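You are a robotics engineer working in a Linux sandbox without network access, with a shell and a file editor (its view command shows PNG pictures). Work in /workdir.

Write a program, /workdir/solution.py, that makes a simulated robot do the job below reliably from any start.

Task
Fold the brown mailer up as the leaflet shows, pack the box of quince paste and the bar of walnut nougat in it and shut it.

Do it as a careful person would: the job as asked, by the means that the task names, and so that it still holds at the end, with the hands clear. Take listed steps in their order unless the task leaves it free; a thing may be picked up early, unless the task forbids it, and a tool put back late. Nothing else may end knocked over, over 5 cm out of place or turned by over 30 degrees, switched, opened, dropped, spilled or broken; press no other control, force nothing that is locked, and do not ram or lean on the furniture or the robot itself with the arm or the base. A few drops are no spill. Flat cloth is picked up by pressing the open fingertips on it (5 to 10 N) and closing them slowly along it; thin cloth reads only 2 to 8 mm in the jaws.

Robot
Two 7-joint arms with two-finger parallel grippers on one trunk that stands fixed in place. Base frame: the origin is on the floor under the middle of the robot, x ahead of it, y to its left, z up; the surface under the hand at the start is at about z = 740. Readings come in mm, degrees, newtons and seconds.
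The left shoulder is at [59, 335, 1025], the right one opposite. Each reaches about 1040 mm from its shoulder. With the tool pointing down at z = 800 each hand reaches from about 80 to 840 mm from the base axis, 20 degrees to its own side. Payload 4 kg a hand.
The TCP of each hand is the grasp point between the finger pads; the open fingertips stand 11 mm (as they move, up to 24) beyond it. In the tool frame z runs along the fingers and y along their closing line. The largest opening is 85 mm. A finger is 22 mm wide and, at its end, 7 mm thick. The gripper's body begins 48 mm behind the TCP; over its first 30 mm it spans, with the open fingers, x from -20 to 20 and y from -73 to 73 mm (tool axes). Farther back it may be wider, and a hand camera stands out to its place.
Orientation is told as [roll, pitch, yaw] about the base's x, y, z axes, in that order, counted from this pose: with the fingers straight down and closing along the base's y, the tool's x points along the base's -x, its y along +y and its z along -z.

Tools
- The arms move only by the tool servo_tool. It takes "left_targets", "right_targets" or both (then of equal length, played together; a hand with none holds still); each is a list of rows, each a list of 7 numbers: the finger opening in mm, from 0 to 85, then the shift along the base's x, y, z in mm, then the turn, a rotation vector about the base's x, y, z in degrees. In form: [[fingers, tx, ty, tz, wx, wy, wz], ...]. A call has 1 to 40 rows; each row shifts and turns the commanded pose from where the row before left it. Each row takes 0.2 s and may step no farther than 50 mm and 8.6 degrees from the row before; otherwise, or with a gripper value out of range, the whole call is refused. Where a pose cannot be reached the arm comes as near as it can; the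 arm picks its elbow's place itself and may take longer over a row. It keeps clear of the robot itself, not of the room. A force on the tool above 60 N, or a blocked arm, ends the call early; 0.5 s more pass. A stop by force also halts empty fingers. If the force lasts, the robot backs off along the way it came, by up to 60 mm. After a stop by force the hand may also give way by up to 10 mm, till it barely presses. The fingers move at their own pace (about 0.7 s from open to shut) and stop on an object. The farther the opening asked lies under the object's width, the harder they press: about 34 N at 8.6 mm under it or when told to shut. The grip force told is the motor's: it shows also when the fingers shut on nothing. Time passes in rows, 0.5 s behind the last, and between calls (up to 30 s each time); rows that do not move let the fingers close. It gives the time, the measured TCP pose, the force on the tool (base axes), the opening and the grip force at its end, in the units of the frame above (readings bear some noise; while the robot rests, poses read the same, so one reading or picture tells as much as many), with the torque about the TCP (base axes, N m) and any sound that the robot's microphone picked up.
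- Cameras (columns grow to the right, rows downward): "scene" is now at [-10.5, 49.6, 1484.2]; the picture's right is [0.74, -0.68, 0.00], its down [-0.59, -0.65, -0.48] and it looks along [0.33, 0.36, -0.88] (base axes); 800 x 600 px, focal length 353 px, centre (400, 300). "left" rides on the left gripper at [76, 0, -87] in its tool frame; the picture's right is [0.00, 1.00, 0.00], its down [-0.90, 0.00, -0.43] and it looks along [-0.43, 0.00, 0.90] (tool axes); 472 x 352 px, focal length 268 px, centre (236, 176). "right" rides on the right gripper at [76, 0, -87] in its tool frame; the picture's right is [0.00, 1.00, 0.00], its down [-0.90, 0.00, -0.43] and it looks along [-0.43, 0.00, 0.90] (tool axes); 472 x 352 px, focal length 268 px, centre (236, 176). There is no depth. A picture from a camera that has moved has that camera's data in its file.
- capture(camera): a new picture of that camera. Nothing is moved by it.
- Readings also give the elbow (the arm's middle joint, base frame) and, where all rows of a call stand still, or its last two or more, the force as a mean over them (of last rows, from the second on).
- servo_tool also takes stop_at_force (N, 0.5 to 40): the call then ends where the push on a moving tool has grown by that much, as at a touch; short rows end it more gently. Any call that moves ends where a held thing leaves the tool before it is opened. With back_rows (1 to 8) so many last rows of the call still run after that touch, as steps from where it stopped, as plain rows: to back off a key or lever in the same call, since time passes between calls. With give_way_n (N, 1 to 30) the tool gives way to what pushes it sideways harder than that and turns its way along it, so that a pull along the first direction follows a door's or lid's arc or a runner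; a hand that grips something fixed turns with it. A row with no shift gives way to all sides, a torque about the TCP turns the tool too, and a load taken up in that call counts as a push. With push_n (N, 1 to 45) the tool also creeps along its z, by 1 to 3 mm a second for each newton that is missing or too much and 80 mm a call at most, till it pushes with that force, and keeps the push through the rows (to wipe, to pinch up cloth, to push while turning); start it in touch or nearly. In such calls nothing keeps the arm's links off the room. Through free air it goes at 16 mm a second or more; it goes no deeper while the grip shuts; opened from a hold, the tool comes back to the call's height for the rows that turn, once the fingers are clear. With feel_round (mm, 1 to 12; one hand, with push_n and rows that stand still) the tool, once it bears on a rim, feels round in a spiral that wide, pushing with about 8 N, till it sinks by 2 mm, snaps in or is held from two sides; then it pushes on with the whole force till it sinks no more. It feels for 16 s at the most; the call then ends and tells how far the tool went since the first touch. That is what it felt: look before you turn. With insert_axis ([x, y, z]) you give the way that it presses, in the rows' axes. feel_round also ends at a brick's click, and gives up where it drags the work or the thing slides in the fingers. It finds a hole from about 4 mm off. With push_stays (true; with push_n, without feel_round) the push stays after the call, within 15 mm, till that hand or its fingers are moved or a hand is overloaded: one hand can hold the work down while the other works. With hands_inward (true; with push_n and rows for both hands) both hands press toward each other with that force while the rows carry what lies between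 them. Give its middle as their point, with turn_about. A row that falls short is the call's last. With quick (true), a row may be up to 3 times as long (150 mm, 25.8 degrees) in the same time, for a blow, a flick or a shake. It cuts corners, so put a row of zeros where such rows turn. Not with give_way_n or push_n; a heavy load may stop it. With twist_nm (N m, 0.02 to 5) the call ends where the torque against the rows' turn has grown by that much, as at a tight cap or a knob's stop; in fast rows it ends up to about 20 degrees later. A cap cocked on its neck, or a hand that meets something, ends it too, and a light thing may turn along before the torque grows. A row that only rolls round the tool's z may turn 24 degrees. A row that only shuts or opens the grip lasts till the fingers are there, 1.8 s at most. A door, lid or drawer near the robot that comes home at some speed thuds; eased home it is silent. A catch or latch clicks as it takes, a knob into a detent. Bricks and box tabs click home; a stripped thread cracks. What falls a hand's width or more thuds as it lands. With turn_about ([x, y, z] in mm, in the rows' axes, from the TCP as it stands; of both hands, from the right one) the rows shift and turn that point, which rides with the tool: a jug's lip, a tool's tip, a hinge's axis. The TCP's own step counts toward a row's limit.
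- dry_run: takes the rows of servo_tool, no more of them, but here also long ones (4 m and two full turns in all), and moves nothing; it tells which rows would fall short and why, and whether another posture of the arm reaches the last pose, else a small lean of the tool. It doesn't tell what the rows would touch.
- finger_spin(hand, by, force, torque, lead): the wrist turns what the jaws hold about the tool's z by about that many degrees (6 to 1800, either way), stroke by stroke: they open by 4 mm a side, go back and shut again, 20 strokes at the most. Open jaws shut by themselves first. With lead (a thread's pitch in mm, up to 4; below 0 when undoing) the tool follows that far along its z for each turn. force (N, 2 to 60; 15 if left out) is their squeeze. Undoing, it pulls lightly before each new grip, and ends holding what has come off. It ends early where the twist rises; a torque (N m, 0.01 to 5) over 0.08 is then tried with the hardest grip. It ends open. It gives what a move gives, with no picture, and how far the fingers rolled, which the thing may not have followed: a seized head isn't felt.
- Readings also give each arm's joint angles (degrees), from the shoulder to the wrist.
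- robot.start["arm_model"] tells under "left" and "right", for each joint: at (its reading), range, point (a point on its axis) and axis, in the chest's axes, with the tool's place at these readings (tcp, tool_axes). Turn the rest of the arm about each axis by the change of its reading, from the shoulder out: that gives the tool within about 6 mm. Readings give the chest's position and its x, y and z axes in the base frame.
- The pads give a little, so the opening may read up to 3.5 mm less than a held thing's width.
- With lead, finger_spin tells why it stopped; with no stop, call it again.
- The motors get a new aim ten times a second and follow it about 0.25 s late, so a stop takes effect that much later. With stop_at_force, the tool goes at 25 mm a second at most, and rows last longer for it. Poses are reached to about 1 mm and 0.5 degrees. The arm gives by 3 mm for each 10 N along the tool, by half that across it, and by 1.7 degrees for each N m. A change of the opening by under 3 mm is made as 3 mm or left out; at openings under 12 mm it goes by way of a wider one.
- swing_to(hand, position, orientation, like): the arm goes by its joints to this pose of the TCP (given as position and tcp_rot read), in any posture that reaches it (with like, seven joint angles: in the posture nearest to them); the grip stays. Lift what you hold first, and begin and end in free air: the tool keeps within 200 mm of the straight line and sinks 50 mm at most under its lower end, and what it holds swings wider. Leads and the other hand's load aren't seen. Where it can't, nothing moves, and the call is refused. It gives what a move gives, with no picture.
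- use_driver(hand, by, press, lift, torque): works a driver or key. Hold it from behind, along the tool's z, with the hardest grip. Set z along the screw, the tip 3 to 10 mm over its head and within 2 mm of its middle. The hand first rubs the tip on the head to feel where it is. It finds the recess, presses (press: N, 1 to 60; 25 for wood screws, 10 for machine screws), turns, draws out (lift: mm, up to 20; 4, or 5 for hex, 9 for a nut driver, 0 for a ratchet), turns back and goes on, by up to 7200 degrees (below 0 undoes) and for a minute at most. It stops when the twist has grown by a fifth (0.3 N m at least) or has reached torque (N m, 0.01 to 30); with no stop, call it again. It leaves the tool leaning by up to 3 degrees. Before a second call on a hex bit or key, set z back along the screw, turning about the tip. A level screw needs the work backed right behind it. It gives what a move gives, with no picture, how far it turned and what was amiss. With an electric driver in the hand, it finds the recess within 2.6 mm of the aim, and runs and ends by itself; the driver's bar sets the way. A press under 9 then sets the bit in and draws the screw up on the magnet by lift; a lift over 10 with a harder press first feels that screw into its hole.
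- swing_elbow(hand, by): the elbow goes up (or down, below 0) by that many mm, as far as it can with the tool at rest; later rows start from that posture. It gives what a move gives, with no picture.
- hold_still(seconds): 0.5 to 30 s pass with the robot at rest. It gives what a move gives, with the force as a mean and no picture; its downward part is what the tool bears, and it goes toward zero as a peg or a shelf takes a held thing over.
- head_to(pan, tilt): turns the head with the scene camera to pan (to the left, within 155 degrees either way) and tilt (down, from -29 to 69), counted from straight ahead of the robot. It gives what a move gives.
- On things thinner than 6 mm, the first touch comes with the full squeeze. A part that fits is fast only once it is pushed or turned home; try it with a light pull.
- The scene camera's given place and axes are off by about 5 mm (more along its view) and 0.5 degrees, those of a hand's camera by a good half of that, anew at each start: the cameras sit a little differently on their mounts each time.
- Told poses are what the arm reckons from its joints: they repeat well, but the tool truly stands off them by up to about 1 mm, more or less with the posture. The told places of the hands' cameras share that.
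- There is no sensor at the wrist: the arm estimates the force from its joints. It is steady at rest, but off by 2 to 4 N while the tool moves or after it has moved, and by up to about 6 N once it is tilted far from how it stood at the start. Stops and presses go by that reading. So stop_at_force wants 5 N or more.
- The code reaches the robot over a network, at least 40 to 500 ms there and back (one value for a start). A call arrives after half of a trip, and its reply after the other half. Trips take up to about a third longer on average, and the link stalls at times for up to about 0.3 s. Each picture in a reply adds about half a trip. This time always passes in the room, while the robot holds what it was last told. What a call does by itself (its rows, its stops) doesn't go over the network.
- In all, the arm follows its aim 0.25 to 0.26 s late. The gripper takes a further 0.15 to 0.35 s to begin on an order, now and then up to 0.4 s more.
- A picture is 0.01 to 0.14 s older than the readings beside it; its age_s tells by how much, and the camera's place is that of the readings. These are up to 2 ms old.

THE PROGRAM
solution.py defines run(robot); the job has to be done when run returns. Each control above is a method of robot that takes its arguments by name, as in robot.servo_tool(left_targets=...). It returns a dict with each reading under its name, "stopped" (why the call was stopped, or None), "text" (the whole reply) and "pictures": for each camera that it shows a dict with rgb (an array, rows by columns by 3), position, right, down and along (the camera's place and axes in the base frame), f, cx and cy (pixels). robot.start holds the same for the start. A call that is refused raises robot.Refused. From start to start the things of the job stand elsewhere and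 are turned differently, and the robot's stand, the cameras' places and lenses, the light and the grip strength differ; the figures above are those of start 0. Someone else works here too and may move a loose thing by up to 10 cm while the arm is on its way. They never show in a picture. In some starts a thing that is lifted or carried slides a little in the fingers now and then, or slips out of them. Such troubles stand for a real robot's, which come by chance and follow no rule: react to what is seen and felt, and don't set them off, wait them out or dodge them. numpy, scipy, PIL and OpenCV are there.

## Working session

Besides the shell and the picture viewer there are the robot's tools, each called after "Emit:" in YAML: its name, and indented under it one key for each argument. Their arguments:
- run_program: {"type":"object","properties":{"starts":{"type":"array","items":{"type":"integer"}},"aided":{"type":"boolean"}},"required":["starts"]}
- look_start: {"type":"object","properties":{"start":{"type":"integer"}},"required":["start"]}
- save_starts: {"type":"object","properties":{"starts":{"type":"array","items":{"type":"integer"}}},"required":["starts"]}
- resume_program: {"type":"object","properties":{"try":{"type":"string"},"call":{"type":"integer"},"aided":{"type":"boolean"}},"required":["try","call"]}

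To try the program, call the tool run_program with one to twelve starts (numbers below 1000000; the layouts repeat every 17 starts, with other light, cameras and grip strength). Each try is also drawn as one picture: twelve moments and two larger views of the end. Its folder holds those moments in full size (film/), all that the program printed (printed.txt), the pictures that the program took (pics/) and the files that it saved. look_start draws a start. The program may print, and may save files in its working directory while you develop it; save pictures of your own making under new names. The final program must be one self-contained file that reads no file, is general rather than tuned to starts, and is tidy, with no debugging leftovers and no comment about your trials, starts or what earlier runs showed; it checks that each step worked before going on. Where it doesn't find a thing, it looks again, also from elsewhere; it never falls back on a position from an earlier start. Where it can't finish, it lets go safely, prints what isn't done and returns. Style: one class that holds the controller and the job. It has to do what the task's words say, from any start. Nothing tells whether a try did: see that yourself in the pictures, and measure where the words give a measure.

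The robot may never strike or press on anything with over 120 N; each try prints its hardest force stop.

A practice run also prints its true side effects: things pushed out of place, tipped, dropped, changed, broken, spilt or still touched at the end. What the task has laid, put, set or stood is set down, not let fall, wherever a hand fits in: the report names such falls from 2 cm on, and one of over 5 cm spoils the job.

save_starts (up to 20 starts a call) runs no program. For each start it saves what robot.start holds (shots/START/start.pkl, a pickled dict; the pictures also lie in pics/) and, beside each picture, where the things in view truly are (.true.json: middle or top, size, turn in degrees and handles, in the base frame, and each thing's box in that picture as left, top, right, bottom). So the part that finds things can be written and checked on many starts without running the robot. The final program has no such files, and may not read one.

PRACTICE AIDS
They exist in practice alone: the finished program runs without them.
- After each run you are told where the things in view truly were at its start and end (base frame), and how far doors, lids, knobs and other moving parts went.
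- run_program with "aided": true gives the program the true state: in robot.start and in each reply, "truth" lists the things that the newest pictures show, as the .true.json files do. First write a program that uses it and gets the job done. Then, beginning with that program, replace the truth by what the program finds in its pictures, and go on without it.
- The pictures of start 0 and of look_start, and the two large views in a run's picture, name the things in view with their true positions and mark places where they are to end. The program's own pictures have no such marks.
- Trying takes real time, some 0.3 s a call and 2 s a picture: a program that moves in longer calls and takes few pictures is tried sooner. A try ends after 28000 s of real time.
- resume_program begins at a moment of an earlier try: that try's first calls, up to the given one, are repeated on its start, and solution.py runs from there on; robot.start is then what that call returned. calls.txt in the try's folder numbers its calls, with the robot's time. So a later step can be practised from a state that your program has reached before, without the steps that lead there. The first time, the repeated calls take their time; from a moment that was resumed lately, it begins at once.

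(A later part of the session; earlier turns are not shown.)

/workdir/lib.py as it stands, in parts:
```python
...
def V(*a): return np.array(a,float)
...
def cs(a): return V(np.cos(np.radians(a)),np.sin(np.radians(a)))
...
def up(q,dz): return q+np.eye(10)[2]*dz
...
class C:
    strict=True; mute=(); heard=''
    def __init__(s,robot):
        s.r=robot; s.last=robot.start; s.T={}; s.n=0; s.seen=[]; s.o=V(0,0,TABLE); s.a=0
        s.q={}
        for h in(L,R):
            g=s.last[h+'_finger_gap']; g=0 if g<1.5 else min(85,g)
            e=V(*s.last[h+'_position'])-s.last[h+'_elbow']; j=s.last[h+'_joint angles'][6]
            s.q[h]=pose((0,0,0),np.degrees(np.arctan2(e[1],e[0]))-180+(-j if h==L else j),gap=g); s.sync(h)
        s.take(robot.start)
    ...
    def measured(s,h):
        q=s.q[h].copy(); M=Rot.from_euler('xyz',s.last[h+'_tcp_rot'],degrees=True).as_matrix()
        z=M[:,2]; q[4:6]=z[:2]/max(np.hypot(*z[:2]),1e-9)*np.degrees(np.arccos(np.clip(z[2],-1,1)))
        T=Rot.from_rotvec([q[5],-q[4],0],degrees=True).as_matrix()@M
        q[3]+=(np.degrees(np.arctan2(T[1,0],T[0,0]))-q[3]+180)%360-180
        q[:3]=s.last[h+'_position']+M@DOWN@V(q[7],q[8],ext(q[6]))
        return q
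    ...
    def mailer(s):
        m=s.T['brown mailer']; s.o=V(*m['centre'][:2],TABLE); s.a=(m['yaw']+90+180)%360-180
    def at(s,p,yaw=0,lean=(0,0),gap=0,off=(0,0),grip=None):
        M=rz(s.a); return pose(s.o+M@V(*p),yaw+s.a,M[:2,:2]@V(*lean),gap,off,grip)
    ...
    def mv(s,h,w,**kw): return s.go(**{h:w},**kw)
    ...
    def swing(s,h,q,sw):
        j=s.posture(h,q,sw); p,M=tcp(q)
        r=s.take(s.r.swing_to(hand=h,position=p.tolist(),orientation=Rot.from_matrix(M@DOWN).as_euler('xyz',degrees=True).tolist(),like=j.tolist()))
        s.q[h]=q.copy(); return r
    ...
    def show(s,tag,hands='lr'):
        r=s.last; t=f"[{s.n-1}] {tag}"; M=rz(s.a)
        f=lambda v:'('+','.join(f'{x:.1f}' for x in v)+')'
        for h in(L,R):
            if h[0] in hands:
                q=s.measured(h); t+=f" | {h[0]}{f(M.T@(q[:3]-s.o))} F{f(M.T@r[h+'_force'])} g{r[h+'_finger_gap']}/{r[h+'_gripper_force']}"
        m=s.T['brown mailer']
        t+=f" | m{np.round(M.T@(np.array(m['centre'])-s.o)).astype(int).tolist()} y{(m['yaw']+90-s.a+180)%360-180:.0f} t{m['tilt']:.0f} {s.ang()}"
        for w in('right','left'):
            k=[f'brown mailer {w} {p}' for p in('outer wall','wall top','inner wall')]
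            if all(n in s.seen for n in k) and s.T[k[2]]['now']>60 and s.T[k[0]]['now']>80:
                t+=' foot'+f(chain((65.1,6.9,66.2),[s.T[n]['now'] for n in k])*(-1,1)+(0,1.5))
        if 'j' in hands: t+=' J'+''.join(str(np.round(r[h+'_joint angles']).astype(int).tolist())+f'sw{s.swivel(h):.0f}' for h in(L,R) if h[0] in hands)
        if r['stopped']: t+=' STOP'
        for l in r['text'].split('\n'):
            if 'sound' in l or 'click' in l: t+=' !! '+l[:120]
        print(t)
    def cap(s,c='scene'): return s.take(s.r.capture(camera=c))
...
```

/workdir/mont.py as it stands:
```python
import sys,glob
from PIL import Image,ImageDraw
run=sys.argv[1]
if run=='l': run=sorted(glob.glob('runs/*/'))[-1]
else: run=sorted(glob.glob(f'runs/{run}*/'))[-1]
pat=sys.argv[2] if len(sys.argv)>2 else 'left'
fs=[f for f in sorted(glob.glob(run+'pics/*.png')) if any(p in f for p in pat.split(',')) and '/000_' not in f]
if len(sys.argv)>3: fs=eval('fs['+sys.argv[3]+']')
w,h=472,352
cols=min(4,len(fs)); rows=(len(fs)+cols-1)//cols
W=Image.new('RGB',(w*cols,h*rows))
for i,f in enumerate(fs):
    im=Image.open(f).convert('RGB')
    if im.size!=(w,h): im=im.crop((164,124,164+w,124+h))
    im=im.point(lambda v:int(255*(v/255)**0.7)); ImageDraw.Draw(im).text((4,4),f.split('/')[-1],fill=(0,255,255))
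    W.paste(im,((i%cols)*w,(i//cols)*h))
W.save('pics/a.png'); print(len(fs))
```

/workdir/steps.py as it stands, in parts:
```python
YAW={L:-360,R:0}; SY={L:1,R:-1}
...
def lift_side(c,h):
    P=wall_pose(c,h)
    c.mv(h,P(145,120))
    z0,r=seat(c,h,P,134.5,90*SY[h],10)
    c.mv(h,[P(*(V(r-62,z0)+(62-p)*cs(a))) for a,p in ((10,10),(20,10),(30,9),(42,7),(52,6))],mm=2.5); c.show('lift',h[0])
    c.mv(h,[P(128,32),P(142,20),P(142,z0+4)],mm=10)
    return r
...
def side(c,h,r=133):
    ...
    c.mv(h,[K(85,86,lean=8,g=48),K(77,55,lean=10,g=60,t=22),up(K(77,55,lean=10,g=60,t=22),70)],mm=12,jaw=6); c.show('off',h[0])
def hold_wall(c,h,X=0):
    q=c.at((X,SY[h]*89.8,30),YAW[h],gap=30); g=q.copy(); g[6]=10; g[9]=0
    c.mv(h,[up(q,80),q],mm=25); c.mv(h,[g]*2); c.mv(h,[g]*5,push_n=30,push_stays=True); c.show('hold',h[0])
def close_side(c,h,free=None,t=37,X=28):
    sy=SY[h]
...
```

Emit:
resume_program:
  try: "057_start0"
  call: 177
  aided: true

```text
start 0: the program ran to its end; ended at 449 s after 24 calls; force stops 0; side effects: gift tray was pushed out of place; gift right side is still touched; gift right inner is still touched; gift left side is still touched; gift left inner is still touched; picture: runs/058_start0/film.png
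truly, at the start (base frame, mm): brown mailer middle [446.0, 617.0, 741.0], turned -103.0 degrees; box of quince paste middle [530.0, 228.0, 753.0], turned 169.0 degrees; brown mailer inside top [450.0, 616.0, 743.0], turned -103.0 degrees; bar of walnut nougat middle [407.0, 239.0, 753.0], turned 180.0 degrees; brown mailer back wall middle [533.0, 596.0, 741.0], turned to -0.0 degrees (shut 90.0, open 0.0); brown mailer right back ear middle [505.0, 485.0, 741.0], turned to 0.0 degrees (shut 90.0, open 0.0); brown mailer right outer wall middle [417.0, 494.0, 741.0], turned to -0.0 degrees (shut 90.0, open 0.0); brown mailer lid middle [618.0, 577.0, 741.0], turned to -0.0 degrees (shut 90.0, open 0.0); brown mailer right wall top middle [409.0, 459.0, 741.0], turned to 0.0 degrees (shut 90.0, open 0.0); brown mailer right lid wing middle [594.0, 473.0, 741.0], turned to 0.0 degrees (shut 90.0, open 0.0); brown mailer front wall middle [360.0, 637.0, 741.0], turned to 0.0 degrees (shut 90.0, open 0.0); brown mailer left back ear middle [558.0, 709.0, 741.0], turned to 0.0 degrees (shut 90.0, open 0.0); brown mailer right front ear middle [335.0, 525.0, 741.0], turned to -0.0 degrees (shut 90.0, open 0.0); brown mailer right inner wall middle [401.0, 425.0, 741.0], turned to 0.0 degrees (shut 90.0, open 0.0); brown mailer left outer wall middle [475.0, 739.0, 741.0], turned to -0.0 degrees (shut 90.0, open 0.0); brown mailer left lid wing middle [642.0, 680.0, 741.0], turned to 0.0 degrees (shut 90.0, open 0.0)
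truly, at the end (base frame, mm): brown mailer middle [396.0, 252.0, 741.0], turned -89.0 degrees; brown mailer inside top [400.0, 252.0, 743.0], turned -89.0 degrees; brown mailer right wall top middle [398.0, 162.0, 806.0], turned to 92.1 degrees (shut 90.0, open 0.0); brown mailer right inner wall middle [398.0, 165.0, 774.0], turned to 88.4 degrees (shut 90.0, open 0.0); brown mailer right outer wall middle [398.0, 159.0, 774.0], turned to 89.8 degrees (shut 90.0, open 0.0); brown mailer left wall top middle [395.0, 343.0, 810.0], turned to 31.4 degrees (shut 90.0, open 0.0); brown mailer left inner wall middle [395.0, 321.0, 788.0], turned to 108.8 degrees (shut 90.0, open 0.0); brown mailer left back ear middle [428.0, 343.0, 774.0], turned to 90.0 degrees (shut 90.0, open 0.0); brown mailer right front ear middle [365.0, 162.0, 773.0], turned to 89.5 degrees (shut 90.0, open 0.0); brown mailer left outer wall middle [395.0, 345.0, 774.0], turned to 90.4 degrees (shut 90.0, open 0.0); brown mailer left front ear middle [362.0, 342.0, 773.0], turned to 90.0 degrees (shut 90.0, open 0.0); brown mailer left lid wing middle [474.0, 360.0, 858.0], turned to 1.2 degrees (shut 90.0, open 0.0); brown mailer back wall middle [454.0, 253.0, 774.0], turned to 87.2 degrees (shut 90.0, open 0.0); brown mailer right lid wing middle [479.0, 148.0, 857.0], turned to -0.7 degrees (shut 90.0, open 0.0); brown mailer front wall middle [339.0, 251.0, 774.0], turned to 88.0 degrees (shut 90.0, open 0.0); brown mailer lid middle [476.0, 254.0, 857.0], turned to -19.0 degrees (shut 90.0, open 0.0)
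truly, parts that move: brown mailer back wall turns from 90 (shut) to 0 (open) degrees: -0 at the start, -0 to 91.5 on the way, 87.2 at the end; brown mailer right back ear turns from 90 (shut) to 0 (open) degrees: 0 at the start, 0 to 0 on the way, 0 at the end; brown mailer right outer wall turns from 90 (shut) to 0 (open) degrees: -0 at the start, -0 to 90.5 on the way, 89.8 at the end; brown mailer lid turns from 90 (shut) to 0 (open) degrees: -0 at the start, -19 to -0 on the way, -19 at the end; brown mailer right wall top turns from 90 (shut) to 0 (open) degrees: 0 at the start, 0 to 93 on the way, 92.1 at the end; brown mailer right lid wing turns from 90 (shut) to 0 (open) degrees: 0 at the start, -0.8 to 0 on the way, -0.7 at the end; brown mailer front wall turns from 90 (shut) to 0 (open) degrees: 0 at the start, 0 to 91.5 on the way, 88 at the end; brown mailer left back ear turns from 90 (shut) to 0 (open) degrees: 0 at the start, 0 to 90 on the way, 90 at the end
[3] hold | r(0.6,-89.4,30.3) F(-6.0,-8.1,30.9) g9.5/33.0 | m[0, 1, 1] y0 t0 B=88 F=88 lbe=76 lfe=81 foot(6.3,0.2)
[11] seat z0=-0.2 edge=134.2 lag=9.7 | l(0.2,227.4,-0.1) F(-3.0,17.6,6.4) g0.0/27.5 | m[1, 1, 2] y0 t0 B=88 F=88 lbe=76 lfe=81 foot(6.3,0.2)
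[12] lift | l(0.7,205.5,48.2) F(-0.9,10.5,8.7) g0.0/26.9 | m[1, 1, 1] y0 t0 B=88 F=88 lbe=76 lfe=81 lI=39 lT=10 foot(6.3,0.2)
[14] edge | l(-0.3,170.8,81.2) F(0.0,2.7,-0.7) g0.0/27.6 | m[1, 1, 2] y0 t1 B=87 F=88 lbe=77 lfe=81 lI=42 lO=27 lT=13 foot(6.4,0.1)
[15] rise | l(-0.9,79.2,101.2) F(0.1,2.8,2.2) g40.1/0.1 | m[1, 1, 1] y0 t0 B=87 F=88 lbe=88 lfe=88 lI=43 lO=80 lT=11 foot(6.4,0.2)
[16] flat | l(-0.5,57.5,74.9) F(1.1,2.0,3.5) g49.3/0.0 | m[1, 1, 1] y0 t0 B=87 F=88 lbe=90 lfe=90 lI=59 lO=90 lT=29 foot(6.4,0.2)
[17] crease | l(-0.8,63.7,63.1) F(0.3,2.4,4.8) g38.8/0.5 | m[1, 1, 1] y0 t0 B=87 F=88 lbe=90 lfe=90 lI=70 lO=90 lT=39 foot(6.4,0.2) foot(67.3,50.2)
[18] off | l(-2.0,76.8,168.4) F(0.2,1.7,-0.4) g60.9/0.1 | m[1, 2, 2] y0 t0 B=87 F=88 lbe=84 lfe=85 lI=35 lO=48 lT=17 foot(6.4,0.2)
calls 18
[20] in | l(27.4,130.3,38.0) F(-1.1,0.3,2.2) g56.8/0.4 | m[1, 2, 1] y0 t0 B=87 F=88 lbe=85 lfe=86 lI=48 lO=56 lT=24 foot(6.3,0.2)
[21] upright | l(27.1,95.6,53.3) F(-0.4,3.4,0.5) g56.8/1.7 | m[1, 2, 2] y0 t0 B=87 F=88 lbe=90 lfe=90 lI=56 lO=90 lT=30 foot(6.3,0.2)
[22] flat | l(27.7,96.5,53.8) F(-0.6,5.4,1.7) g35.7/2.6 | m[2, 2, 2] y0 t0 B=87 F=88 lbe=90 lfe=90 lI=86 lO=90 lT=37 foot(6.3,0.2) foot(60.3,36.2)
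(left the tool)
!! None ['w 7 (row 7: joint 4 at its end (1 is at the shoulder); short by 3.0 mm and 5.0 degrees)']
[24] abort | l(28.4,97.0,45.3) F(0.1,4.2,4.1) g31.6/2.1 | r(2.3,-87.9,29.6) F(-4.7,-5.9,29.3) g9.5/33.3 | m[2, 2, 1] y0 t0 B=87 F=88 lbe=90 lfe=90 lI=109 lO=90 lT=31 foot(6.3,0.2) foot(46.1,21.3) J[-27, 32, -37, 145, -53, -25, -128]sw20[48, 54, -15, 71, 15, 56, 116]sw13
```

```bash
cd /workdir && ./last | head -14
```

```text
[3] hold | r(0.6,-89.4,30.3) F(-6.0,-8.1,30.9) g9.5/33.0 | m[0, 1, 1] y0 t0 B=88 F=88 lbe=76 lfe=81 foot(6.3,0.2)
[11] seat z0=-0.2 edge=134.2 lag=9.7 | l(0.2,227.4,-0.1) F(-3.0,17.6,6.4) g0.0/27.5 | m[1, 1, 2] y0 t0 B=88 F=88 lbe=76 lfe=81 foot(6.3,0.2)
[12] lift | l(0.7,205.5,48.2) F(-0.9,10.5,8.7) g0.0/26.9 | m[1, 1, 1] y0 t0 B=88 F=88 lbe=76 lfe=81 lI=39 lT=10 foot(6.3,0.2)
[14] edge | l(-0.3,170.8,81.2) F(0.0,2.7,-0.7) g0.0/27.6 | m[1, 1, 2] y0 t1 B=87 F=88 lbe=77 lfe=81 lI=42 lO=27 lT=13 foot(6.4,0.1)
[15] rise | l(-0.9,79.2,101.2) F(0.1,2.8,2.2) g40.1/0.1 | m[1, 1, 1] y0 t0 B=87 F=88 lbe=88 lfe=88 lI=43 lO=80 lT=11 foot(6.4,0.2)
[16] flat | l(-0.5,57.5,74.9) F(1.1,2.0,3.5) g49.3/0.0 | m[1, 1, 1] y0 t0 B=87 F=88 lbe=90 lfe=90 lI=59 lO=90 lT=29 foot(6.4,0.2)
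[17] crease | l(-0.8,63.7,63.1) F(0.3,2.4,4.8) g38.8/0.5 | m[1, 1, 1] y0 t0 B=87 F=88 lbe=90 lfe=90 lI=70 lO=90 lT=39 foot(6.4,0.2) foot(67.3,50.2)
[18] off | l(-2.0,76.8,168.4) F(0.2,1.7,-0.4) g60.9/0.1 | m[1, 2, 2] y0 t0 B=87 F=88 lbe=84 lfe=85 lI=35 lO=48 lT=17 foot(6.4,0.2)
calls 18
[20] in | l(27.4,130.3,38.0) F(-1.1,0.3,2.2) g56.8/0.4 | m[1, 2, 1] y0 t0 B=87 F=88 lbe=85 lfe=86 lI=48 lO=56 lT=24 foot(6.3,0.2)
[21] upright | l(27.1,95.6,53.3) F(-0.4,3.4,0.5) g56.8/1.7 | m[1, 2, 2] y0 t0 B=87 F=88 lbe=90 lfe=90 lI=56 lO=90 lT=30 foot(6.3,0.2)
[22] flat | l(27.7,96.5,53.8) F(-0.6,5.4,1.7) g35.7/2.6 | m[2, 2, 2] y0 t0 B=87 F=88 lbe=90 lfe=90 lI=86 lO=90 lT=37 foot(6.3,0.2) foot(60.3,36.2)
(left the tool)
!! None ['w 7 (row 7: joint 4 at its end (1 is at the shoulder); short by 3.0 mm and 5.0 degrees)']
```

```bash
cd /workdir && python3 - <<'E'
s=open('steps.py').read()
s=s.replace('''def hold_wall(c,h,X=0):
    q=c.at((X,SY[h]*89.8,30),YAW[h],gap=30); g=q.copy(); g[6]=10; g[9]=0
    c.mv(h,[up(q,80),q],mm=25); c.mv(h,[g]*2); c.mv(h,[g]*5,push_n=30,push_stays=True); c.show('hold',h[0])
''','''def hold_wall(c,h,X=0,to=None,f=30):
    G=lambda g,grip=None:c.at((X,SY[h]*89.8,30),YAW[h],gap=g,grip=grip)
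    c.mv(h,[up(G(30),80),G(30)],mm=25); c.mv(h,[G(10,0)]*2)
    if to: c.o[:2]=to[:2]; c.a=to[2]; c.mv(h,G(10,0),mm=15,deg=4)
    c.mv(h,[G(10,0)]*5,push_n=f,push_stays=True); p=c.measured(h)[:2]; c.o[:2]+=p-G(10)[:2]; c.show('hold',h[0])
def let_go(c,h):
    q=c.measured(h); q[6]=q[9]=26; c.mv(h,[q]*2); c.mv(h,up(q,120))
''')
open('steps.py','w').write(s)
E
cat > ex/i3.py <<'E'
def job(robot):
    c=C(robot); c.mailer(); c.mute=('rfe','rbe','L','rO','rI','rT')
    hold_wall(c,R,to=(495,240,0))
    c.mv(L,c.at((-50,230,200),-90)); c.swing(L,c.at((0,240,140),-360),60); c.cap(); c.cap(L)
    r=lift_side(c,L); side(c,L,r); print('calls',c.n-1); c.cap()
    close_side(c,L); c.cap(); c.cap(L); c.show('end','lj')
E
./mk i3
```

```text
(no output)
```

Emit:
resume_program:
  try: "057_start0"
  call: 177
  aided: true

```text
start 0: the program ran to its end; ended at 474 s after 37 calls; force stops 0; side effects: gift tray was pushed out of place; gift right side is still touched; gift right inner is still touched; picture: runs/059_start0/film.png
truly, at the start (base frame, mm): brown mailer middle [446.0, 617.0, 741.0], turned -103.0 degrees; box of quince paste middle [530.0, 228.0, 753.0], turned 169.0 degrees; brown mailer inside top [450.0, 616.0, 743.0], turned -103.0 degrees; bar of walnut nougat middle [407.0, 239.0, 753.0], turned 180.0 degrees; brown mailer back wall middle [533.0, 596.0, 741.0], turned to -0.0 degrees (shut 90.0, open 0.0); brown mailer right back ear middle [505.0, 485.0, 741.0], turned to 0.0 degrees (shut 90.0, open 0.0); brown mailer right outer wall middle [417.0, 494.0, 741.0], turned to -0.0 degrees (shut 90.0, open 0.0); brown mailer lid middle [618.0, 577.0, 741.0], turned to -0.0 degrees (shut 90.0, open 0.0); brown mailer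 right wall top middle [409.0, 459.0, 741.0], turned to 0.0 degrees (shut 90.0, open 0.0); brown mailer right lid wing middle [594.0, 473.0, 741.0], turned to 0.0 degrees (shut 90.0, open 0.0); brown mailer front wall middle [360.0, 637.0, 741.0], turned to 0.0 degrees (shut 90.0, open 0.0); brown mailer left back ear middle [558.0, 709.0, 741.0], turned to 0.0 degrees (shut 90.0, open 0.0); brown mailer right front ear middle [335.0, 525.0, 741.0], turned to -0.0 degrees (shut 90.0, open 0.0); brown mailer right inner wall middle [401.0, 425.0, 741.0], turned to 0.0 degrees (shut 90.0, open 0.0); brown mailer left outer wall middle [475.0, 739.0, 741.0], turned to -0.0 degrees (shut 90.0, open 0.0); brown mailer left lid wing middle [642.0, 680.0, 741.0], turned to 0.0 degrees (shut 90.0, open 0.0)
truly, at the end (base frame, mm): brown mailer middle [498.0, 243.0, 742.0], turned -90.0 degrees; brown mailer inside top [502.0, 243.0, 743.0], turned -90.0 degrees; bar of walnut nougat middle [780.0, 80.0, 753.0], turned -85.0 degrees; brown mailer right wall top middle [498.0, 153.0, 806.0], turned to 92.2 degrees (shut 90.0, open 0.0); brown mailer right inner wall middle [498.0, 156.0, 774.0], turned to 88.3 degrees (shut 90.0, open 0.0); brown mailer right outer wall middle [498.0, 150.0, 774.0], turned to 89.7 degrees (shut 90.0, open 0.0); brown mailer right front ear middle [466.0, 153.0, 773.0], turned to 89.5 degrees (shut 90.0, open 0.0); brown mailer right back ear middle [530.0, 154.0, 773.0], turned to 89.5 degrees (shut 90.0, open 0.0); brown mailer left lid wing middle [573.0, 350.0, 859.0], turned to 1.2 degrees (shut 90.0, open 0.0); brown mailer left wall top middle [497.0, 334.0, 806.0], turned to 92.0 degrees (shut 90.0, open 0.0); brown mailer right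 lid wing middle [575.0, 138.0, 858.0], turned to -0.7 degrees (shut 90.0, open 0.0); brown mailer front wall middle [441.0, 243.0, 774.0], turned to 89.1 degrees (shut 90.0, open 0.0); brown mailer back wall middle [555.0, 244.0, 774.0], turned to 89.0 degrees (shut 90.0, open 0.0); brown mailer lid middle [574.0, 244.0, 858.0], turned to -19.0 degrees (shut 90.0, open 0.0); brown mailer left inner wall middle [497.0, 330.0, 774.0], turned to 87.4 degrees (shut 90.0, open 0.0); brown mailer left outer wall middle [497.0, 337.0, 774.0], turned to 89.6 degrees (shut 90.0, open 0.0)
truly, parts that move: brown mailer back wall turns from 90 (shut) to 0 (open) degrees: -0 at the start, -0 to 89 on the way, 89 at the end; brown mailer right back ear turns from 90 (shut) to 0 (open) degrees: 0 at the start, 0 to 89.5 on the way, 89.5 at the end; brown mailer right outer wall turns from 90 (shut) to 0 (open) degrees: -0 at the start, -0 to 90.3 on the way, 89.7 at the end; brown mailer lid turns from 90 (shut) to 0 (open) degrees: -0 at the start, -19 to -0 on the way, -19 at the end; brown mailer right wall top turns from 90 (shut) to 0 (open) degrees: 0 at the start, 0 to 92.2 on the way, 92.2 at the end; brown mailer right lid wing turns from 90 (shut) to 0 (open) degrees: 0 at the start, -0.8 to 0 on the way, -0.7 at the end; brown mailer front wall turns from 90 (shut) to 0 (open) degrees: 0 at the start, 0 to 89.1 on the way, 89.1 at the end; brown mailer left back ear turns from 90 (shut) to 0 (open) degrees: 0 at the start, 0 to 90.1 on the way, 89.5 at the end
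[0, 1, 1] y0 t0 B=86 F=88 lbe=88 lfe=88 lI=49 lO=76 lT=12 foot(6.3,0.2)
[17] flat | l(0.1,57.0,75.1) F(1.8,1.2,3.8) g49.6/0.1 | m[0, 1, 1] y0 t0 B=87 F=88 lbe=89 lfe=89 lI=81 lO=85 lT=13 foot(6.3,0.2) foot(61.6,74.6)
[18] crease | l(0.1,64.4,62.6) F(-1.0,0.7,2.9) g38.4/0.0 | m[1, 1, 1] y0 t0 B=87 F=88 lbe=89 lfe=89 lI=100 lO=85 lT=12 foot(6.3,0.2) foot(58.3,53.4)
[19] off | l(-0.5,77.4,168.8) F(-0.6,0.2,0.6) g60.9/0.0 | m[1, 1, 2] y0 t0 B=87 F=88 lbe=83 lfe=84 lI=51 lO=44 foot(6.3,0.2)
calls 19
[21] in | l(27.9,131.1,37.8) F(-1.0,1.3,1.5) g56.8/0.2 | m[1, 1, 2] y0 t0 B=87 F=88 lbe=84 lfe=85 lI=76 lO=50 lT=5 foot(6.3,0.2)
[22] upright | l(28.4,95.4,54.6) F(-0.2,4.8,1.8) g56.8/1.8 | m[1, 2, 2] y0 t0 B=87 F=88 lbe=90 lfe=90 lI=80 lO=90 lT=6 foot(6.4,0.1) foot(67.4,76.9)
(left the tool)
[24] flat | l(28.4,96.8,53.5) F(-1.2,4.1,4.3) g35.7/3.4 | m[1, 2, 1] y0 t0 B=87 F=88 lbe=90 lfe=90 lI=113 lO=90 lT=8 foot(6.3,0.2) foot(57.9,38.7)
(left the tool)
[26] down | l(28.5,96.7,35.6) F(0.3,4.9,4.7) g30.3/2.5 | m[2, 2, 1] y0 t0 B=87 F=88 lbe=90 lfe=90 lI=140 lO=90 lT=8 foot(6.3,0.2) foot(35.5,16.6)
[27] g15 | l(28.7,96.4,26.3) F(-0.2,4.1,12.2) g16.3/6.6 | m[2, 2, 1] y0 t0 B=87 F=88 lbe=90 lfe=90 lI=127 lO=90 lT=43 foot(6.3,0.2) foot(16.0,6.3)
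[28] g8 | l(29.0,97.5,21.8) F(-0.8,3.4,8.3) g9.2/15.1 | m[2, 2, 1] y0 t0 B=87 F=88 lbe=90 lfe=90 lI=121 lO=90 lT=58 foot(6.4,0.2) foot(6.5,4.0)
[29] dz-5 g8.3 | l(29.0,97.5,21.7) F(-3.3,2.2,18.5) g9.2/15.4 | m[2, 2, 1] y0 t0 B=87 F=88 lbe=90 lfe=90 lI=120 lO=90 lT=60 foot(6.4,0.2) foot(6.4,3.8)
[30] dz-5 g8.3 | l(29.1,97.5,21.6) F(-3.0,0.6,27.7) g9.2/16.2 | m[2, 2, 1] y0 t0 B=87 F=88 lbe=90 lfe=90 lI=119 lO=90 lT=61 foot(6.4,0.2) foot(6.5,3.7)
[31] dz-5 g8.3 | l(29.2,97.6,20.5) F(-1.1,-0.9,34.8) g9.2/16.4 | m[2, 2, 1] y0 t0 B=87 F=88 lbe=90 lfe=90 lI=111 lO=90 lT=69 foot(6.4,0.2) foot(6.3,2.9)
[32] dz-5 g8.3 | l(29.2,97.6,18.7) F(-1.4,0.3,41.6) g9.5/15.8 | m[2, 2, 1] y0 t0 B=88 F=89 lbe=90 lfe=90 lI=99 lO=90 lT=81 foot(6.4,0.2) foot(6.4,1.5) !! heard: click, click
[33] dz-1 g13 | l(26.6,96.5,15.3) F(0.5,-0.2,40.4) g12.2/0.1 | m[1, 2, 1] y0 t0 B=89 F=89 lbe=90 lfe=90 lI=87 lO=90 lT=93 foot(6.3,0.2) foot(6.4,-0.0)
[35] open | l(28.3,106.0,131.7) F(0.1,1.7,1.7) g30.3/0.1 | m[2, 2, 2] y0 t0 B=89 F=89 lbe=90 lfe=90 lI=87 lO=90 lT=92 foot(6.3,0.2) foot(7.6,0.2)
[37] end | l(28.3,106.0,131.7) F(0.1,1.7,1.7) g30.3/0.1 | m[2, 2, 2] y0 t0 B=89 F=89 lbe=90 lI=87 lO=90 lT=92 foot(6.3,0.2) foot(7.6,0.2) J[-20, 21, -24, 136, -33, -15, -145]sw9
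```

```bash
cd /workdir && cat >> steps.py <<'E'
HX,HZ=57.6,66.4
def wing(c,h,top=132):
    sy=SY[h]; y0={L:-270,R:-90}[h]
    def G(W,g=3,grip=0,dx=0,lean=20,dz=0):
        e=V(-cs(W)[1],sy*cs(W)[0])
        return c.at((*(V(HX+dx,sy*82)+33*e),131+dz),y0+sy*W,lean*e,g,grip=grip)
    c.mv(h,[G(0,70,70,18,dz=110),G(0,70,70,18)],mm=25); c.show('around',h[0])
    c.mv(h,[G(0,8,8),G(0),G(0)],mm=4,jaw=10); c.show('grip',h[0])
    for W in(30,60,90,top): c.mv(h,[G(W-15),G(W,lean=20 if W<100 else 16)],mm=8,deg=6); c.show(f'W{W}',h[0])
    c.mv(h,[G(110),G(90),G(72)],mm=12); c.show('back',h[0])
    c.mv(h,[G(72,40,40,8),G(72,40,40,8),G(72,40,40,8,dz=120)],mm=25); c.show('off',h[0])
E
cat > ex/i4.py <<'E'
def job(robot):
    c=C(robot); c.mailer(); c.mute=('rfe','rbe','lfe','lbe','rO','rI','rT','lO','lI','lT','B','F'); c.feet=False
    c.mv(L,c.at((40,150,260),-300)); c.cap()
    wing(c,L); c.cap(); c.cap(L)
    c.mv(L,c.at((-25,130,200),-300)); let_go(c,R); c.mv(R,c.at((20,-150,240),-90))
    hold_wall(c,L,X=-25); c.cap(); c.cap(R)
    wing(c,R); c.cap(); c.cap(R); c.show('end','lrj')
E
sed -i "s/        for w in('right','left'):/        for w in('right','left')*s.feet:/; s/mute=(); /mute=(); feet=True; /" lib.py; ./mk i4
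```

```text
(no output)
```

Emit:
resume_program:
  try: "059_start0"
  call: 214
  aided: true

```text
start 0: the program ran to its end; ended at 542 s after 31 calls; force stops 0; side effects: gift tray was pushed out of place; gift left dust is still touched; gift left side is still touched; gift left inner is still touched; picture: runs/060_start0/film.png
truly, at the start (base frame, mm): brown mailer middle [446.0, 617.0, 741.0], turned -103.0 degrees; box of quince paste middle [530.0, 228.0, 753.0], turned 169.0 degrees; brown mailer inside top [450.0, 616.0, 743.0], turned -103.0 degrees; bar of walnut nougat middle [407.0, 239.0, 753.0], turned 180.0 degrees; brown mailer back wall middle [533.0, 596.0, 741.0], turned to -0.0 degrees (shut 90.0, open 0.0); brown mailer right back ear middle [505.0, 485.0, 741.0], turned to 0.0 degrees (shut 90.0, open 0.0); brown mailer right outer wall middle [417.0, 494.0, 741.0], turned to -0.0 degrees (shut 90.0, open 0.0); brown mailer lid middle [618.0, 577.0, 741.0], turned to -0.0 degrees (shut 90.0, open 0.0); brown mailer right wall top middle [409.0, 459.0, 741.0], turned to 0.0 degrees (shut 90.0, open 0.0); brown mailer right lid wing middle [594.0, 473.0, 741.0], turned to 0.0 degrees (shut 90.0, open 0.0); brown mailer front wall middle [360.0, 637.0, 741.0], turned to 0.0 degrees (shut 90.0, open 0.0); brown mailer left back ear middle [558.0, 709.0, 741.0], turned to 0.0 degrees (shut 90.0, open 0.0); brown mailer right front ear middle [335.0, 525.0, 741.0], turned to -0.0 degrees (shut 90.0, open 0.0); brown mailer right inner wall middle [401.0, 425.0, 741.0], turned to 0.0 degrees (shut 90.0, open 0.0); brown mailer left outer wall middle [475.0, 739.0, 741.0], turned to -0.0 degrees (shut 90.0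, open 0.0); brown mailer left lid wing middle [642.0, 680.0, 741.0], turned to 0.0 degrees (shut 90.0, open 0.0)
truly, at the end (base frame, mm): brown mailer middle [506.0, 241.0, 742.0], turned -90.0 degrees; box of quince paste middle [780.0, 204.0, 753.0], turned -96.0 degrees; brown mailer inside top [510.0, 241.0, 743.0], turned -90.0 degrees; bar of walnut nougat middle [780.0, 80.0, 753.0], turned -85.0 degrees; brown mailer left inner wall middle [506.0, 328.0, 774.0], turned to 88.2 degrees (shut 90.0, open 0.0); brown mailer left outer wall middle [506.0, 335.0, 774.0], turned to 90.0 degrees (shut 90.0, open 0.0); brown mailer left wall top middle [506.0, 331.0, 806.0], turned to 92.2 degrees (shut 90.0, open 0.0); brown mailer front wall middle [448.0, 241.0, 774.0], turned to 89.0 degrees (shut 90.0, open 0.0); brown mailer left lid wing middle [543.0, 338.0, 861.0], turned to 53.4 degrees (shut 90.0, open 0.0); brown mailer tuck flap middle [560.0, 241.0, 945.0], turned to -1.2 degrees (shut 90.0, open 0.0); brown mailer back wall middle [563.0, 241.0, 774.0], turned to 88.5 degrees (shut 90.0, open 0.0); brown mailer right lid wing middle [540.0, 149.0, 861.0], turned to 65.5 degrees (shut 90.0, open 0.0); brown mailer lid middle [562.0, 241.0, 861.0], turned to 3.4 degrees (shut 90.0, open 0.0); brown mailer right inner wall middle [506.0, 155.0, 774.0], turned to 88.6 degrees (shut 90.0, open 0.0); brown mailer right wall top middle [506.0, 151.0, 806.0], turned to 90.7 degrees (shut 90.0, open 0.0); brown mailer right outer wall middle [506.0, 148.0, 774.0], turned to 89.6 degrees (shut 90.0, open 0.0)
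truly, parts that move: brown mailer back wall turns from 90 (shut) to 0 (open) degrees: -0 at the start, -0 to 91.2 on the way, 88.5 at the end; brown mailer right back ear turns from 90 (shut) to 0 (open) degrees: 0 at the start, 0 to 89.5 on the way, 89.5 at the end; brown mailer right outer wall turns from 90 (shut) to 0 (open) degrees: -0 at the start, -0 to 90.3 on the way, 89.6 at the end; brown mailer lid turns from 90 (shut) to 0 (open) degrees: -0 at the start, -19 to 23.9 on the way, 3.4 at the end; brown mailer right wall top turns from 90 (shut) to 0 (open) degrees: 0 at the start, 0 to 92.4 on the way, 90.7 at the end; brown mailer right lid wing turns from 90 (shut) to 0 (open) degrees: 0 at the start, -0.8 to 128.8 on the way, 65.5 at the end; brown mailer front wall turns from 90 (shut) to 0 (open) degrees: 0 at the start, 0 to 89.4 on the way, 89 at the end; brown mailer left back ear turns from 90 (shut) to 0 (open) degrees: 0 at the start, 0 to 90.1 on the way, 89.6 at the end
[3] around | l(75.7,114.1,130.3) F(-0.6,1.0,1.5) g70.4/0.0 | m[0, 1, 2] y0 t0 L=-19
[4] grip | l(57.3,114.4,131.4) F(-0.8,0.6,1.7) g2.7/28.8 | m[0, 1, 2] y0 t0 
[5] W30 | l(41.3,110.4,131.7) F(0.9,2.4,0.9) g2.7/28.7 | m[1, 1, 2] y0 t0 lW=30
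[6] W60 | l(29.3,98.6,131.6) F(0.4,4.8,1.2) g2.7/28.4 | m[1, 1, 2] y0 t0 lW=60
[7] W90 | l(24.5,83.3,132.0) F(1.9,5.1,1.9) g2.7/28.8 | m[1, 1, 2] y0 t0 lW=90
[8] W132 | l(34.5,63.1,132.6) F(2.7,7.0,3.4) g3.1/28.8 | m[0, 1, 1] y1 t0 lW=132 L=-4 T=-6
[9] back | l(25.7,92.9,131.7) F(-1.0,3.8,3.3) g3.1/28.5 | m[1, 1, 2] y0 t0 lW=72
[10] off | l(33.7,91.9,251.5) F(0.2,1.5,0.6) g40.1/0.1 | m[1, 1, 2] y0 t0 lW=67 L=-11
[19] hold | l(-25.0,89.8,30.3) F(-6.7,3.6,26.2) g9.2/33.7 | m[3, 0, 12] y1 t11 lW=65 L=23
[22] around | r(72.3,-118.1,105.9) F(-1.4,0.2,-1.0) g70.7/0.0 | m[3, 0, 11] y1 t10 lW=65 L=24
[23] grip | r(57.3,-120.2,106.4) F(2.9,-2.1,-1.5) g9.2/5.5 | m[2, 0, 10] y-1 t8 lW=64 L=24 rW=4
[24] W30 | r(39.9,-114.9,104.6) F(2.8,-0.1,-1.3) g8.5/3.6 | m[2, 0, 10] y-1 t8 lW=64 L=24 rW=31
[25] W60 | r(25.5,-101.1,109.4) F(-2.4,0.9,2.7) g3.1/27.2 | m[3, 0, 1] y0 t0 lW=55 L=3 rW=60
[26] W90 | r(20.2,-82.4,109.6) F(-2.4,1.3,4.9) g3.1/27.5 | m[3, 0, 1] y0 t0 lW=55 L=2 rW=89
[27] W132 | r(27.7,-59.5,111.3) F(-0.5,5.8,3.5) g3.1/27.5 | m[2, -2, 1] y-1 t0 lW=54 rW=129
[28] back | r(23.0,-96.1,108.6) F(-0.9,-1.8,4.5) g2.7/27.7 | m[4, -2, 1] y0 t0 lW=53 L=5 rW=72
[29] off | r(30.8,-95.4,226.5) F(-0.7,-1.0,-0.1) g40.1/0.0 | m[5, -2, 2] y0 t0 lW=53 L=4 rW=66
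[31] end | l(-26.4,88.9,13.0) F(-1.7,1.2,21.0) g9.2/34.3 | r(30.8,-95.4,226.5) F(-0.7,-1.0,-0.1) g40.1/0.0 | m[5, -2, 2] y0 t0 lW=53 L=4 rW=66 J[-31, 48, -47, 112, 52, 44, 133]sw34[67, 41, 34, 66, -16, 59, -20]sw-23
```

```bash
cd /workdir && cat > film.py <<'E'
import sys,glob
from PIL import Image,ImageDraw
run=sorted(glob.glob('runs/*/' if sys.argv[1]=='l' else f'runs/{sys.argv[1]}*/'))[-1]
fs=sorted(glob.glob(run+'film/*.png'))
if len(sys.argv)>2: fs=eval('fs['+sys.argv[2]+']')
box=eval(sys.argv[3]) if len(sys.argv)>3 else (270,80,470,240)
w,h=400,320; cols=min(4,len(fs)); W=Image.new('RGB',(w*cols,h*((len(fs)+cols-1)//cols)))
for i,f in enumerate(fs):
    im=Image.open(f).convert('RGB').crop(box).resize((w,h),Image.BICUBIC).point(lambda v:int(255*(v/255)**0.7)); ImageDraw.Draw(im).text((4,4),f.split('/')[-1],fill=(0,255,255))
    W.paste(im,((i%cols)*w,(i//cols)*h))
W.save('pics/a.png')
E
python3 mont.py l scene,right,left; tail -32 runs/060_start0/calls.txt | cut -c1-60 | tr '\n' ';'
```

```text
8
214 473.5 s capture;215 482.0 s servo_tool;216 482.2 s capture;217 485.1 s servo_tool;218 488.1 s servo_tool;219 490.0 s servo_tool;220 491.9 s servo_tool;221 493.9 s servo_tool;222 496.2 s servo_tool;223 498.7 s servo_tool;224 500.9 s servo_tool;225 501.1 s capture;226 501.5 s capture;227 504.9 s servo_tool;228 506.1 s servo_tool;229 508.1 s servo_tool;230 511.3 s servo_tool;231 514.4 s servo_tool;232 516.2 s servo_tool;233 517.9 s servo_tool;234 518.1 s capture;235 518.5 s capture;236 520.9 s servo_tool;237 528.6 s servo_tool;238 530.5 s servo_tool;239 532.5 s servo_tool;240 534.4 s servo_tool;241 536.8 s servo_tool;242 539.3 s servo_tool;243 541.6 s servo_tool;244 541.8 s capture;245 542.2 s capture;
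```

View /workdir/pics/a.png

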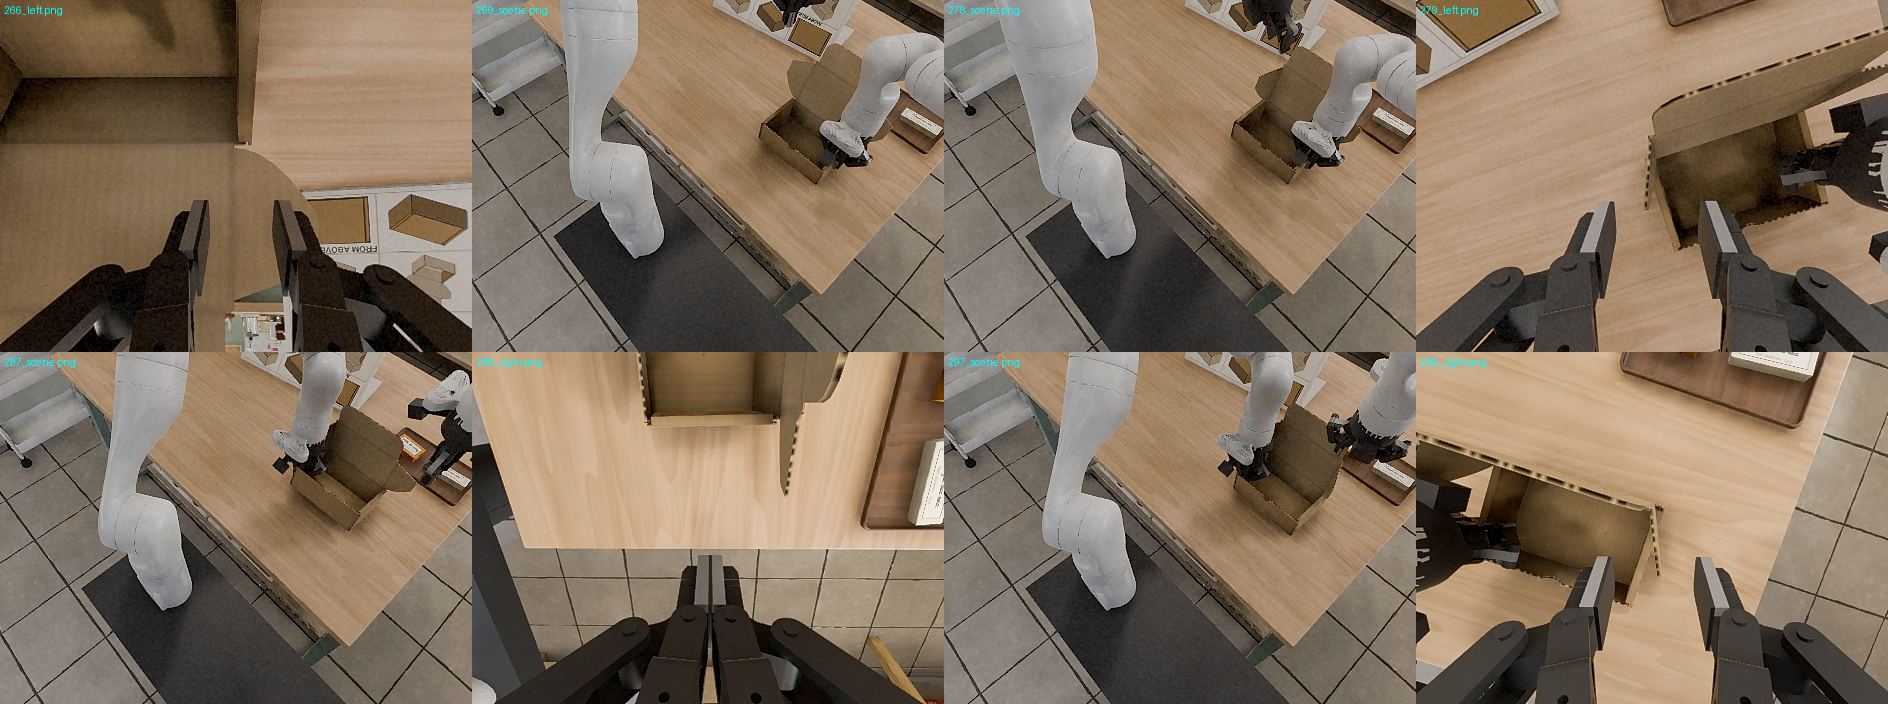

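```bash
cd /workdir && cat > ex/i5.py <<'E'
def job(robot):
    c=C(robot); c.mailer(); c.mute=('rfe','rbe','lfe','lbe','rO','rI','rT','lO','lI','lT','B','F'); c.feet=False
    c.cap(); print(c.q)
    c.mv(L,c.at((-25,130,200),-300)); c.show('a'); let_go(c,R); c.show('b'); c.mv(R,c.at((20,-150,240),-90)); c.show('c')
    G=lambda z:c.at((-25,89.8,z),-360,gap=30)
    for z in (130,110,90,70,50,30): c.mv(L,G(z)); c.show(f'z{z}','l')
    c.cap(); c.cap(R)
E
./mk i5
```

```text
(no output)
```

Emit:
resume_program:
  try: "060_start0"
  call: 226
  aided: true

```text
start 0: the program ran to its end; ended at 521 s after 13 calls; force stops 0; side effects: gift tray was pushed out of place; gift left dust is still touched; gift front is still touched; picture: runs/061_start0/film.png
truly, at the start (base frame, mm): brown mailer middle [446.0, 617.0, 741.0], turned -103.0 degrees; box of quince paste middle [530.0, 228.0, 753.0], turned 169.0 degrees; brown mailer inside top [450.0, 616.0, 743.0], turned -103.0 degrees; bar of walnut nougat middle [407.0, 239.0, 753.0], turned 180.0 degrees; brown mailer back wall middle [533.0, 596.0, 741.0], turned to -0.0 degrees (shut 90.0, open 0.0); brown mailer right back ear middle [505.0, 485.0, 741.0], turned to 0.0 degrees (shut 90.0, open 0.0); brown mailer right outer wall middle [417.0, 494.0, 741.0], turned to -0.0 degrees (shut 90.0, open 0.0); brown mailer lid middle [618.0, 577.0, 741.0], turned to -0.0 degrees (shut 90.0, open 0.0); brown mailer right wall top middle [409.0, 459.0, 741.0], turned to 0.0 degrees (shut 90.0, open 0.0); brown mailer right lid wing middle [594.0, 473.0, 741.0], turned to 0.0 degrees (shut 90.0, open 0.0); brown mailer front wall middle [360.0, 637.0, 741.0], turned to 0.0 degrees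 (shut 90.0, open 0.0); brown mailer left back ear middle [558.0, 709.0, 741.0], turned to 0.0 degrees (shut 90.0, open 0.0); brown mailer right front ear middle [335.0, 525.0, 741.0], turned to -0.0 degrees (shut 90.0, open 0.0); brown mailer right inner wall middle [401.0, 425.0, 741.0], turned to 0.0 degrees (shut 90.0, open 0.0); brown mailer left outer wall middle [475.0, 739.0, 741.0], turned to -0.0 degrees (shut 90.0, open 0.0); brown mailer left lid wing middle [642.0, 680.0, 741.0], turned to 0.0 degrees (shut 90.0, open 0.0)
truly, at the end (base frame, mm): brown mailer middle [501.0, 244.0, 754.0], turned -90.0 degrees; box of quince paste middle [780.0, 204.0, 753.0], turned -96.0 degrees; brown mailer inside top [505.0, 244.0, 755.0], turned -90.0 degrees; bar of walnut nougat middle [780.0, 80.0, 753.0], turned -85.0 degrees; brown mailer left inner wall middle [508.0, 331.0, 786.0], turned to 87.4 degrees (shut 90.0, open 0.0); brown mailer left outer wall middle [508.0, 338.0, 786.0], turned to 89.6 degrees (shut 90.0, open 0.0); brown mailer left wall top middle [516.0, 334.0, 818.0], turned to 92.0 degrees (shut 90.0, open 0.0); brown mailer left lid wing middle [549.0, 336.0, 856.0], turned to 66.5 degrees (shut 90.0, open 0.0); brown mailer front wall middle [453.0, 244.0, 799.0], turned to 89.2 degrees (shut 90.0, open 0.0); brown mailer back wall middle [566.0, 244.0, 773.0], turned to 85.7 degrees (shut 90.0, open 0.0); brown mailer right lid wing middle [571.0, 138.0, 858.0], turned to -0.7 degrees (shut 90.0, open 0.0); brown mailer lid middle [571.0, 244.0, 858.0], turned to 22.5 degrees (shut 90.0, open 0.0); brown mailer tuck flap middle [564.0, 244.0, 942.0], turned to -1.3 degrees (shut 90.0, open 0.0); brown mailer right wall top middle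 [516.0, 154.0, 818.0], turned to 90.8 degrees (shut 90.0, open 0.0); brown mailer right inner wall middle [508.0, 158.0, 786.0], turned to 88.6 degrees (shut 90.0, open 0.0); brown mailer right outer wall middle [508.0, 151.0, 786.0], turned to 89.6 degrees (shut 90.0, open 0.0)
truly, parts that move: brown mailer back wall turns from 90 (shut) to 0 (open) degrees: -0 at the start, -0 to 91.2 on the way, 85.7 at the end; brown mailer right back ear turns from 90 (shut) to 0 (open) degrees: 0 at the start, 0 to 89.5 on the way, 89.5 at the end; brown mailer right outer wall turns from 90 (shut) to 0 (open) degrees: -0 at the start, -0 to 89.7 on the way, 89.6 at the end; brown mailer lid turns from 90 (shut) to 0 (open) degrees: -0 at the start, -19 to 22.5 on the way, 22.5 at the end; brown mailer right wall top turns from 90 (shut) to 0 (open) degrees: 0 at the start, 0 to 92.4 on the way, 90.8 at the end; brown mailer right lid wing turns from 90 (shut) to 0 (open) degrees: 0 at the start, -0.7 to 0 on the way, -0.7 at the end; brown mailer front wall turns from 90 (shut) to 0 (open) degrees: 0 at the start, 0 to 89.4 on the way, 89.2 at the end; brown mailer left back ear turns from 90 (shut) to 0 (open) degrees: 0 at the start, 0 to 0 on the way, 0 at the end
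{'left': array([ 531.61172427,  335.00690113,  990.73266159, -197.9649145 ,
        -18.98901023,    5.95532275,   40.1       ,    0.        ,
          0.        ,   40.1       ]), 'right': array([ 4.99067851e+02,  1.53956277e+02,  7.67210767e+02,  1.05759816e-01,
       -1.09891085e+00, -6.01955736e-01,  9.50000000e+00,  0.00000000e+00,
        0.00000000e+00,  9.50000000e+00])}
[2] a | l(-24.6,129.0,200.7) F(-0.2,1.3,0.6) g0.0/27.4 | r(0.4,-89.7,27.0) F(-1.6,-2.9,28.3) g9.5/33.3 | m[0, 1, 2] y0 t0 lW=67 L=-11
[4] b | l(-24.2,129.6,200.0) F(0.0,1.6,0.3) g0.0/27.0 | r(-4.4,-93.8,123.2) F(-1.5,0.7,-0.9) g26.5/0.0 | m[0, 0, 1] y0 t0 lW=67 L=-11
[5] c | l(-24.2,129.5,200.0) F(0.0,2.0,0.9) g0.0/26.6 | r(16.2,-153.5,215.8) F(0.3,0.6,-1.8) g0.0/24.4 | m[0, 0, 1] y0 t0 lW=67 L=-11
[6] z130 | l(-24.2,90.0,130.2) F(0.2,1.7,1.2) g29.9/0.1 | m[0, 0, 1] y0 t0 lW=67 L=-11
[7] z110 | l(-24.6,89.3,110.8) F(-0.7,0.5,1.0) g29.9/0.1 | m[0, 0, 1] y0 t0 lW=67 L=-11
[8] z90 | l(-24.5,89.3,90.9) F(0.8,0.5,2.7) g29.9/0.0 | m[0, 0, 1] y0 t0 lW=67 L=-11
[9] z70 | l(-23.8,89.2,70.5) F(0.7,0.8,1.0) g29.9/0.2 | m[0, 0, 1] y0 t0 lW=67 L=-11
[10] z50 | l(-25.0,89.3,51.6) F(-0.2,3.1,3.2) g29.9/0.1 | m[0, 0, 2] y0 t1 lW=68 L=-9
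[11] z30 | l(-22.8,90.2,36.3) F(-1.5,1.3,12.2) g29.9/0.0 | m[2, 0, 14] y0 t13 lW=67 L=22
```

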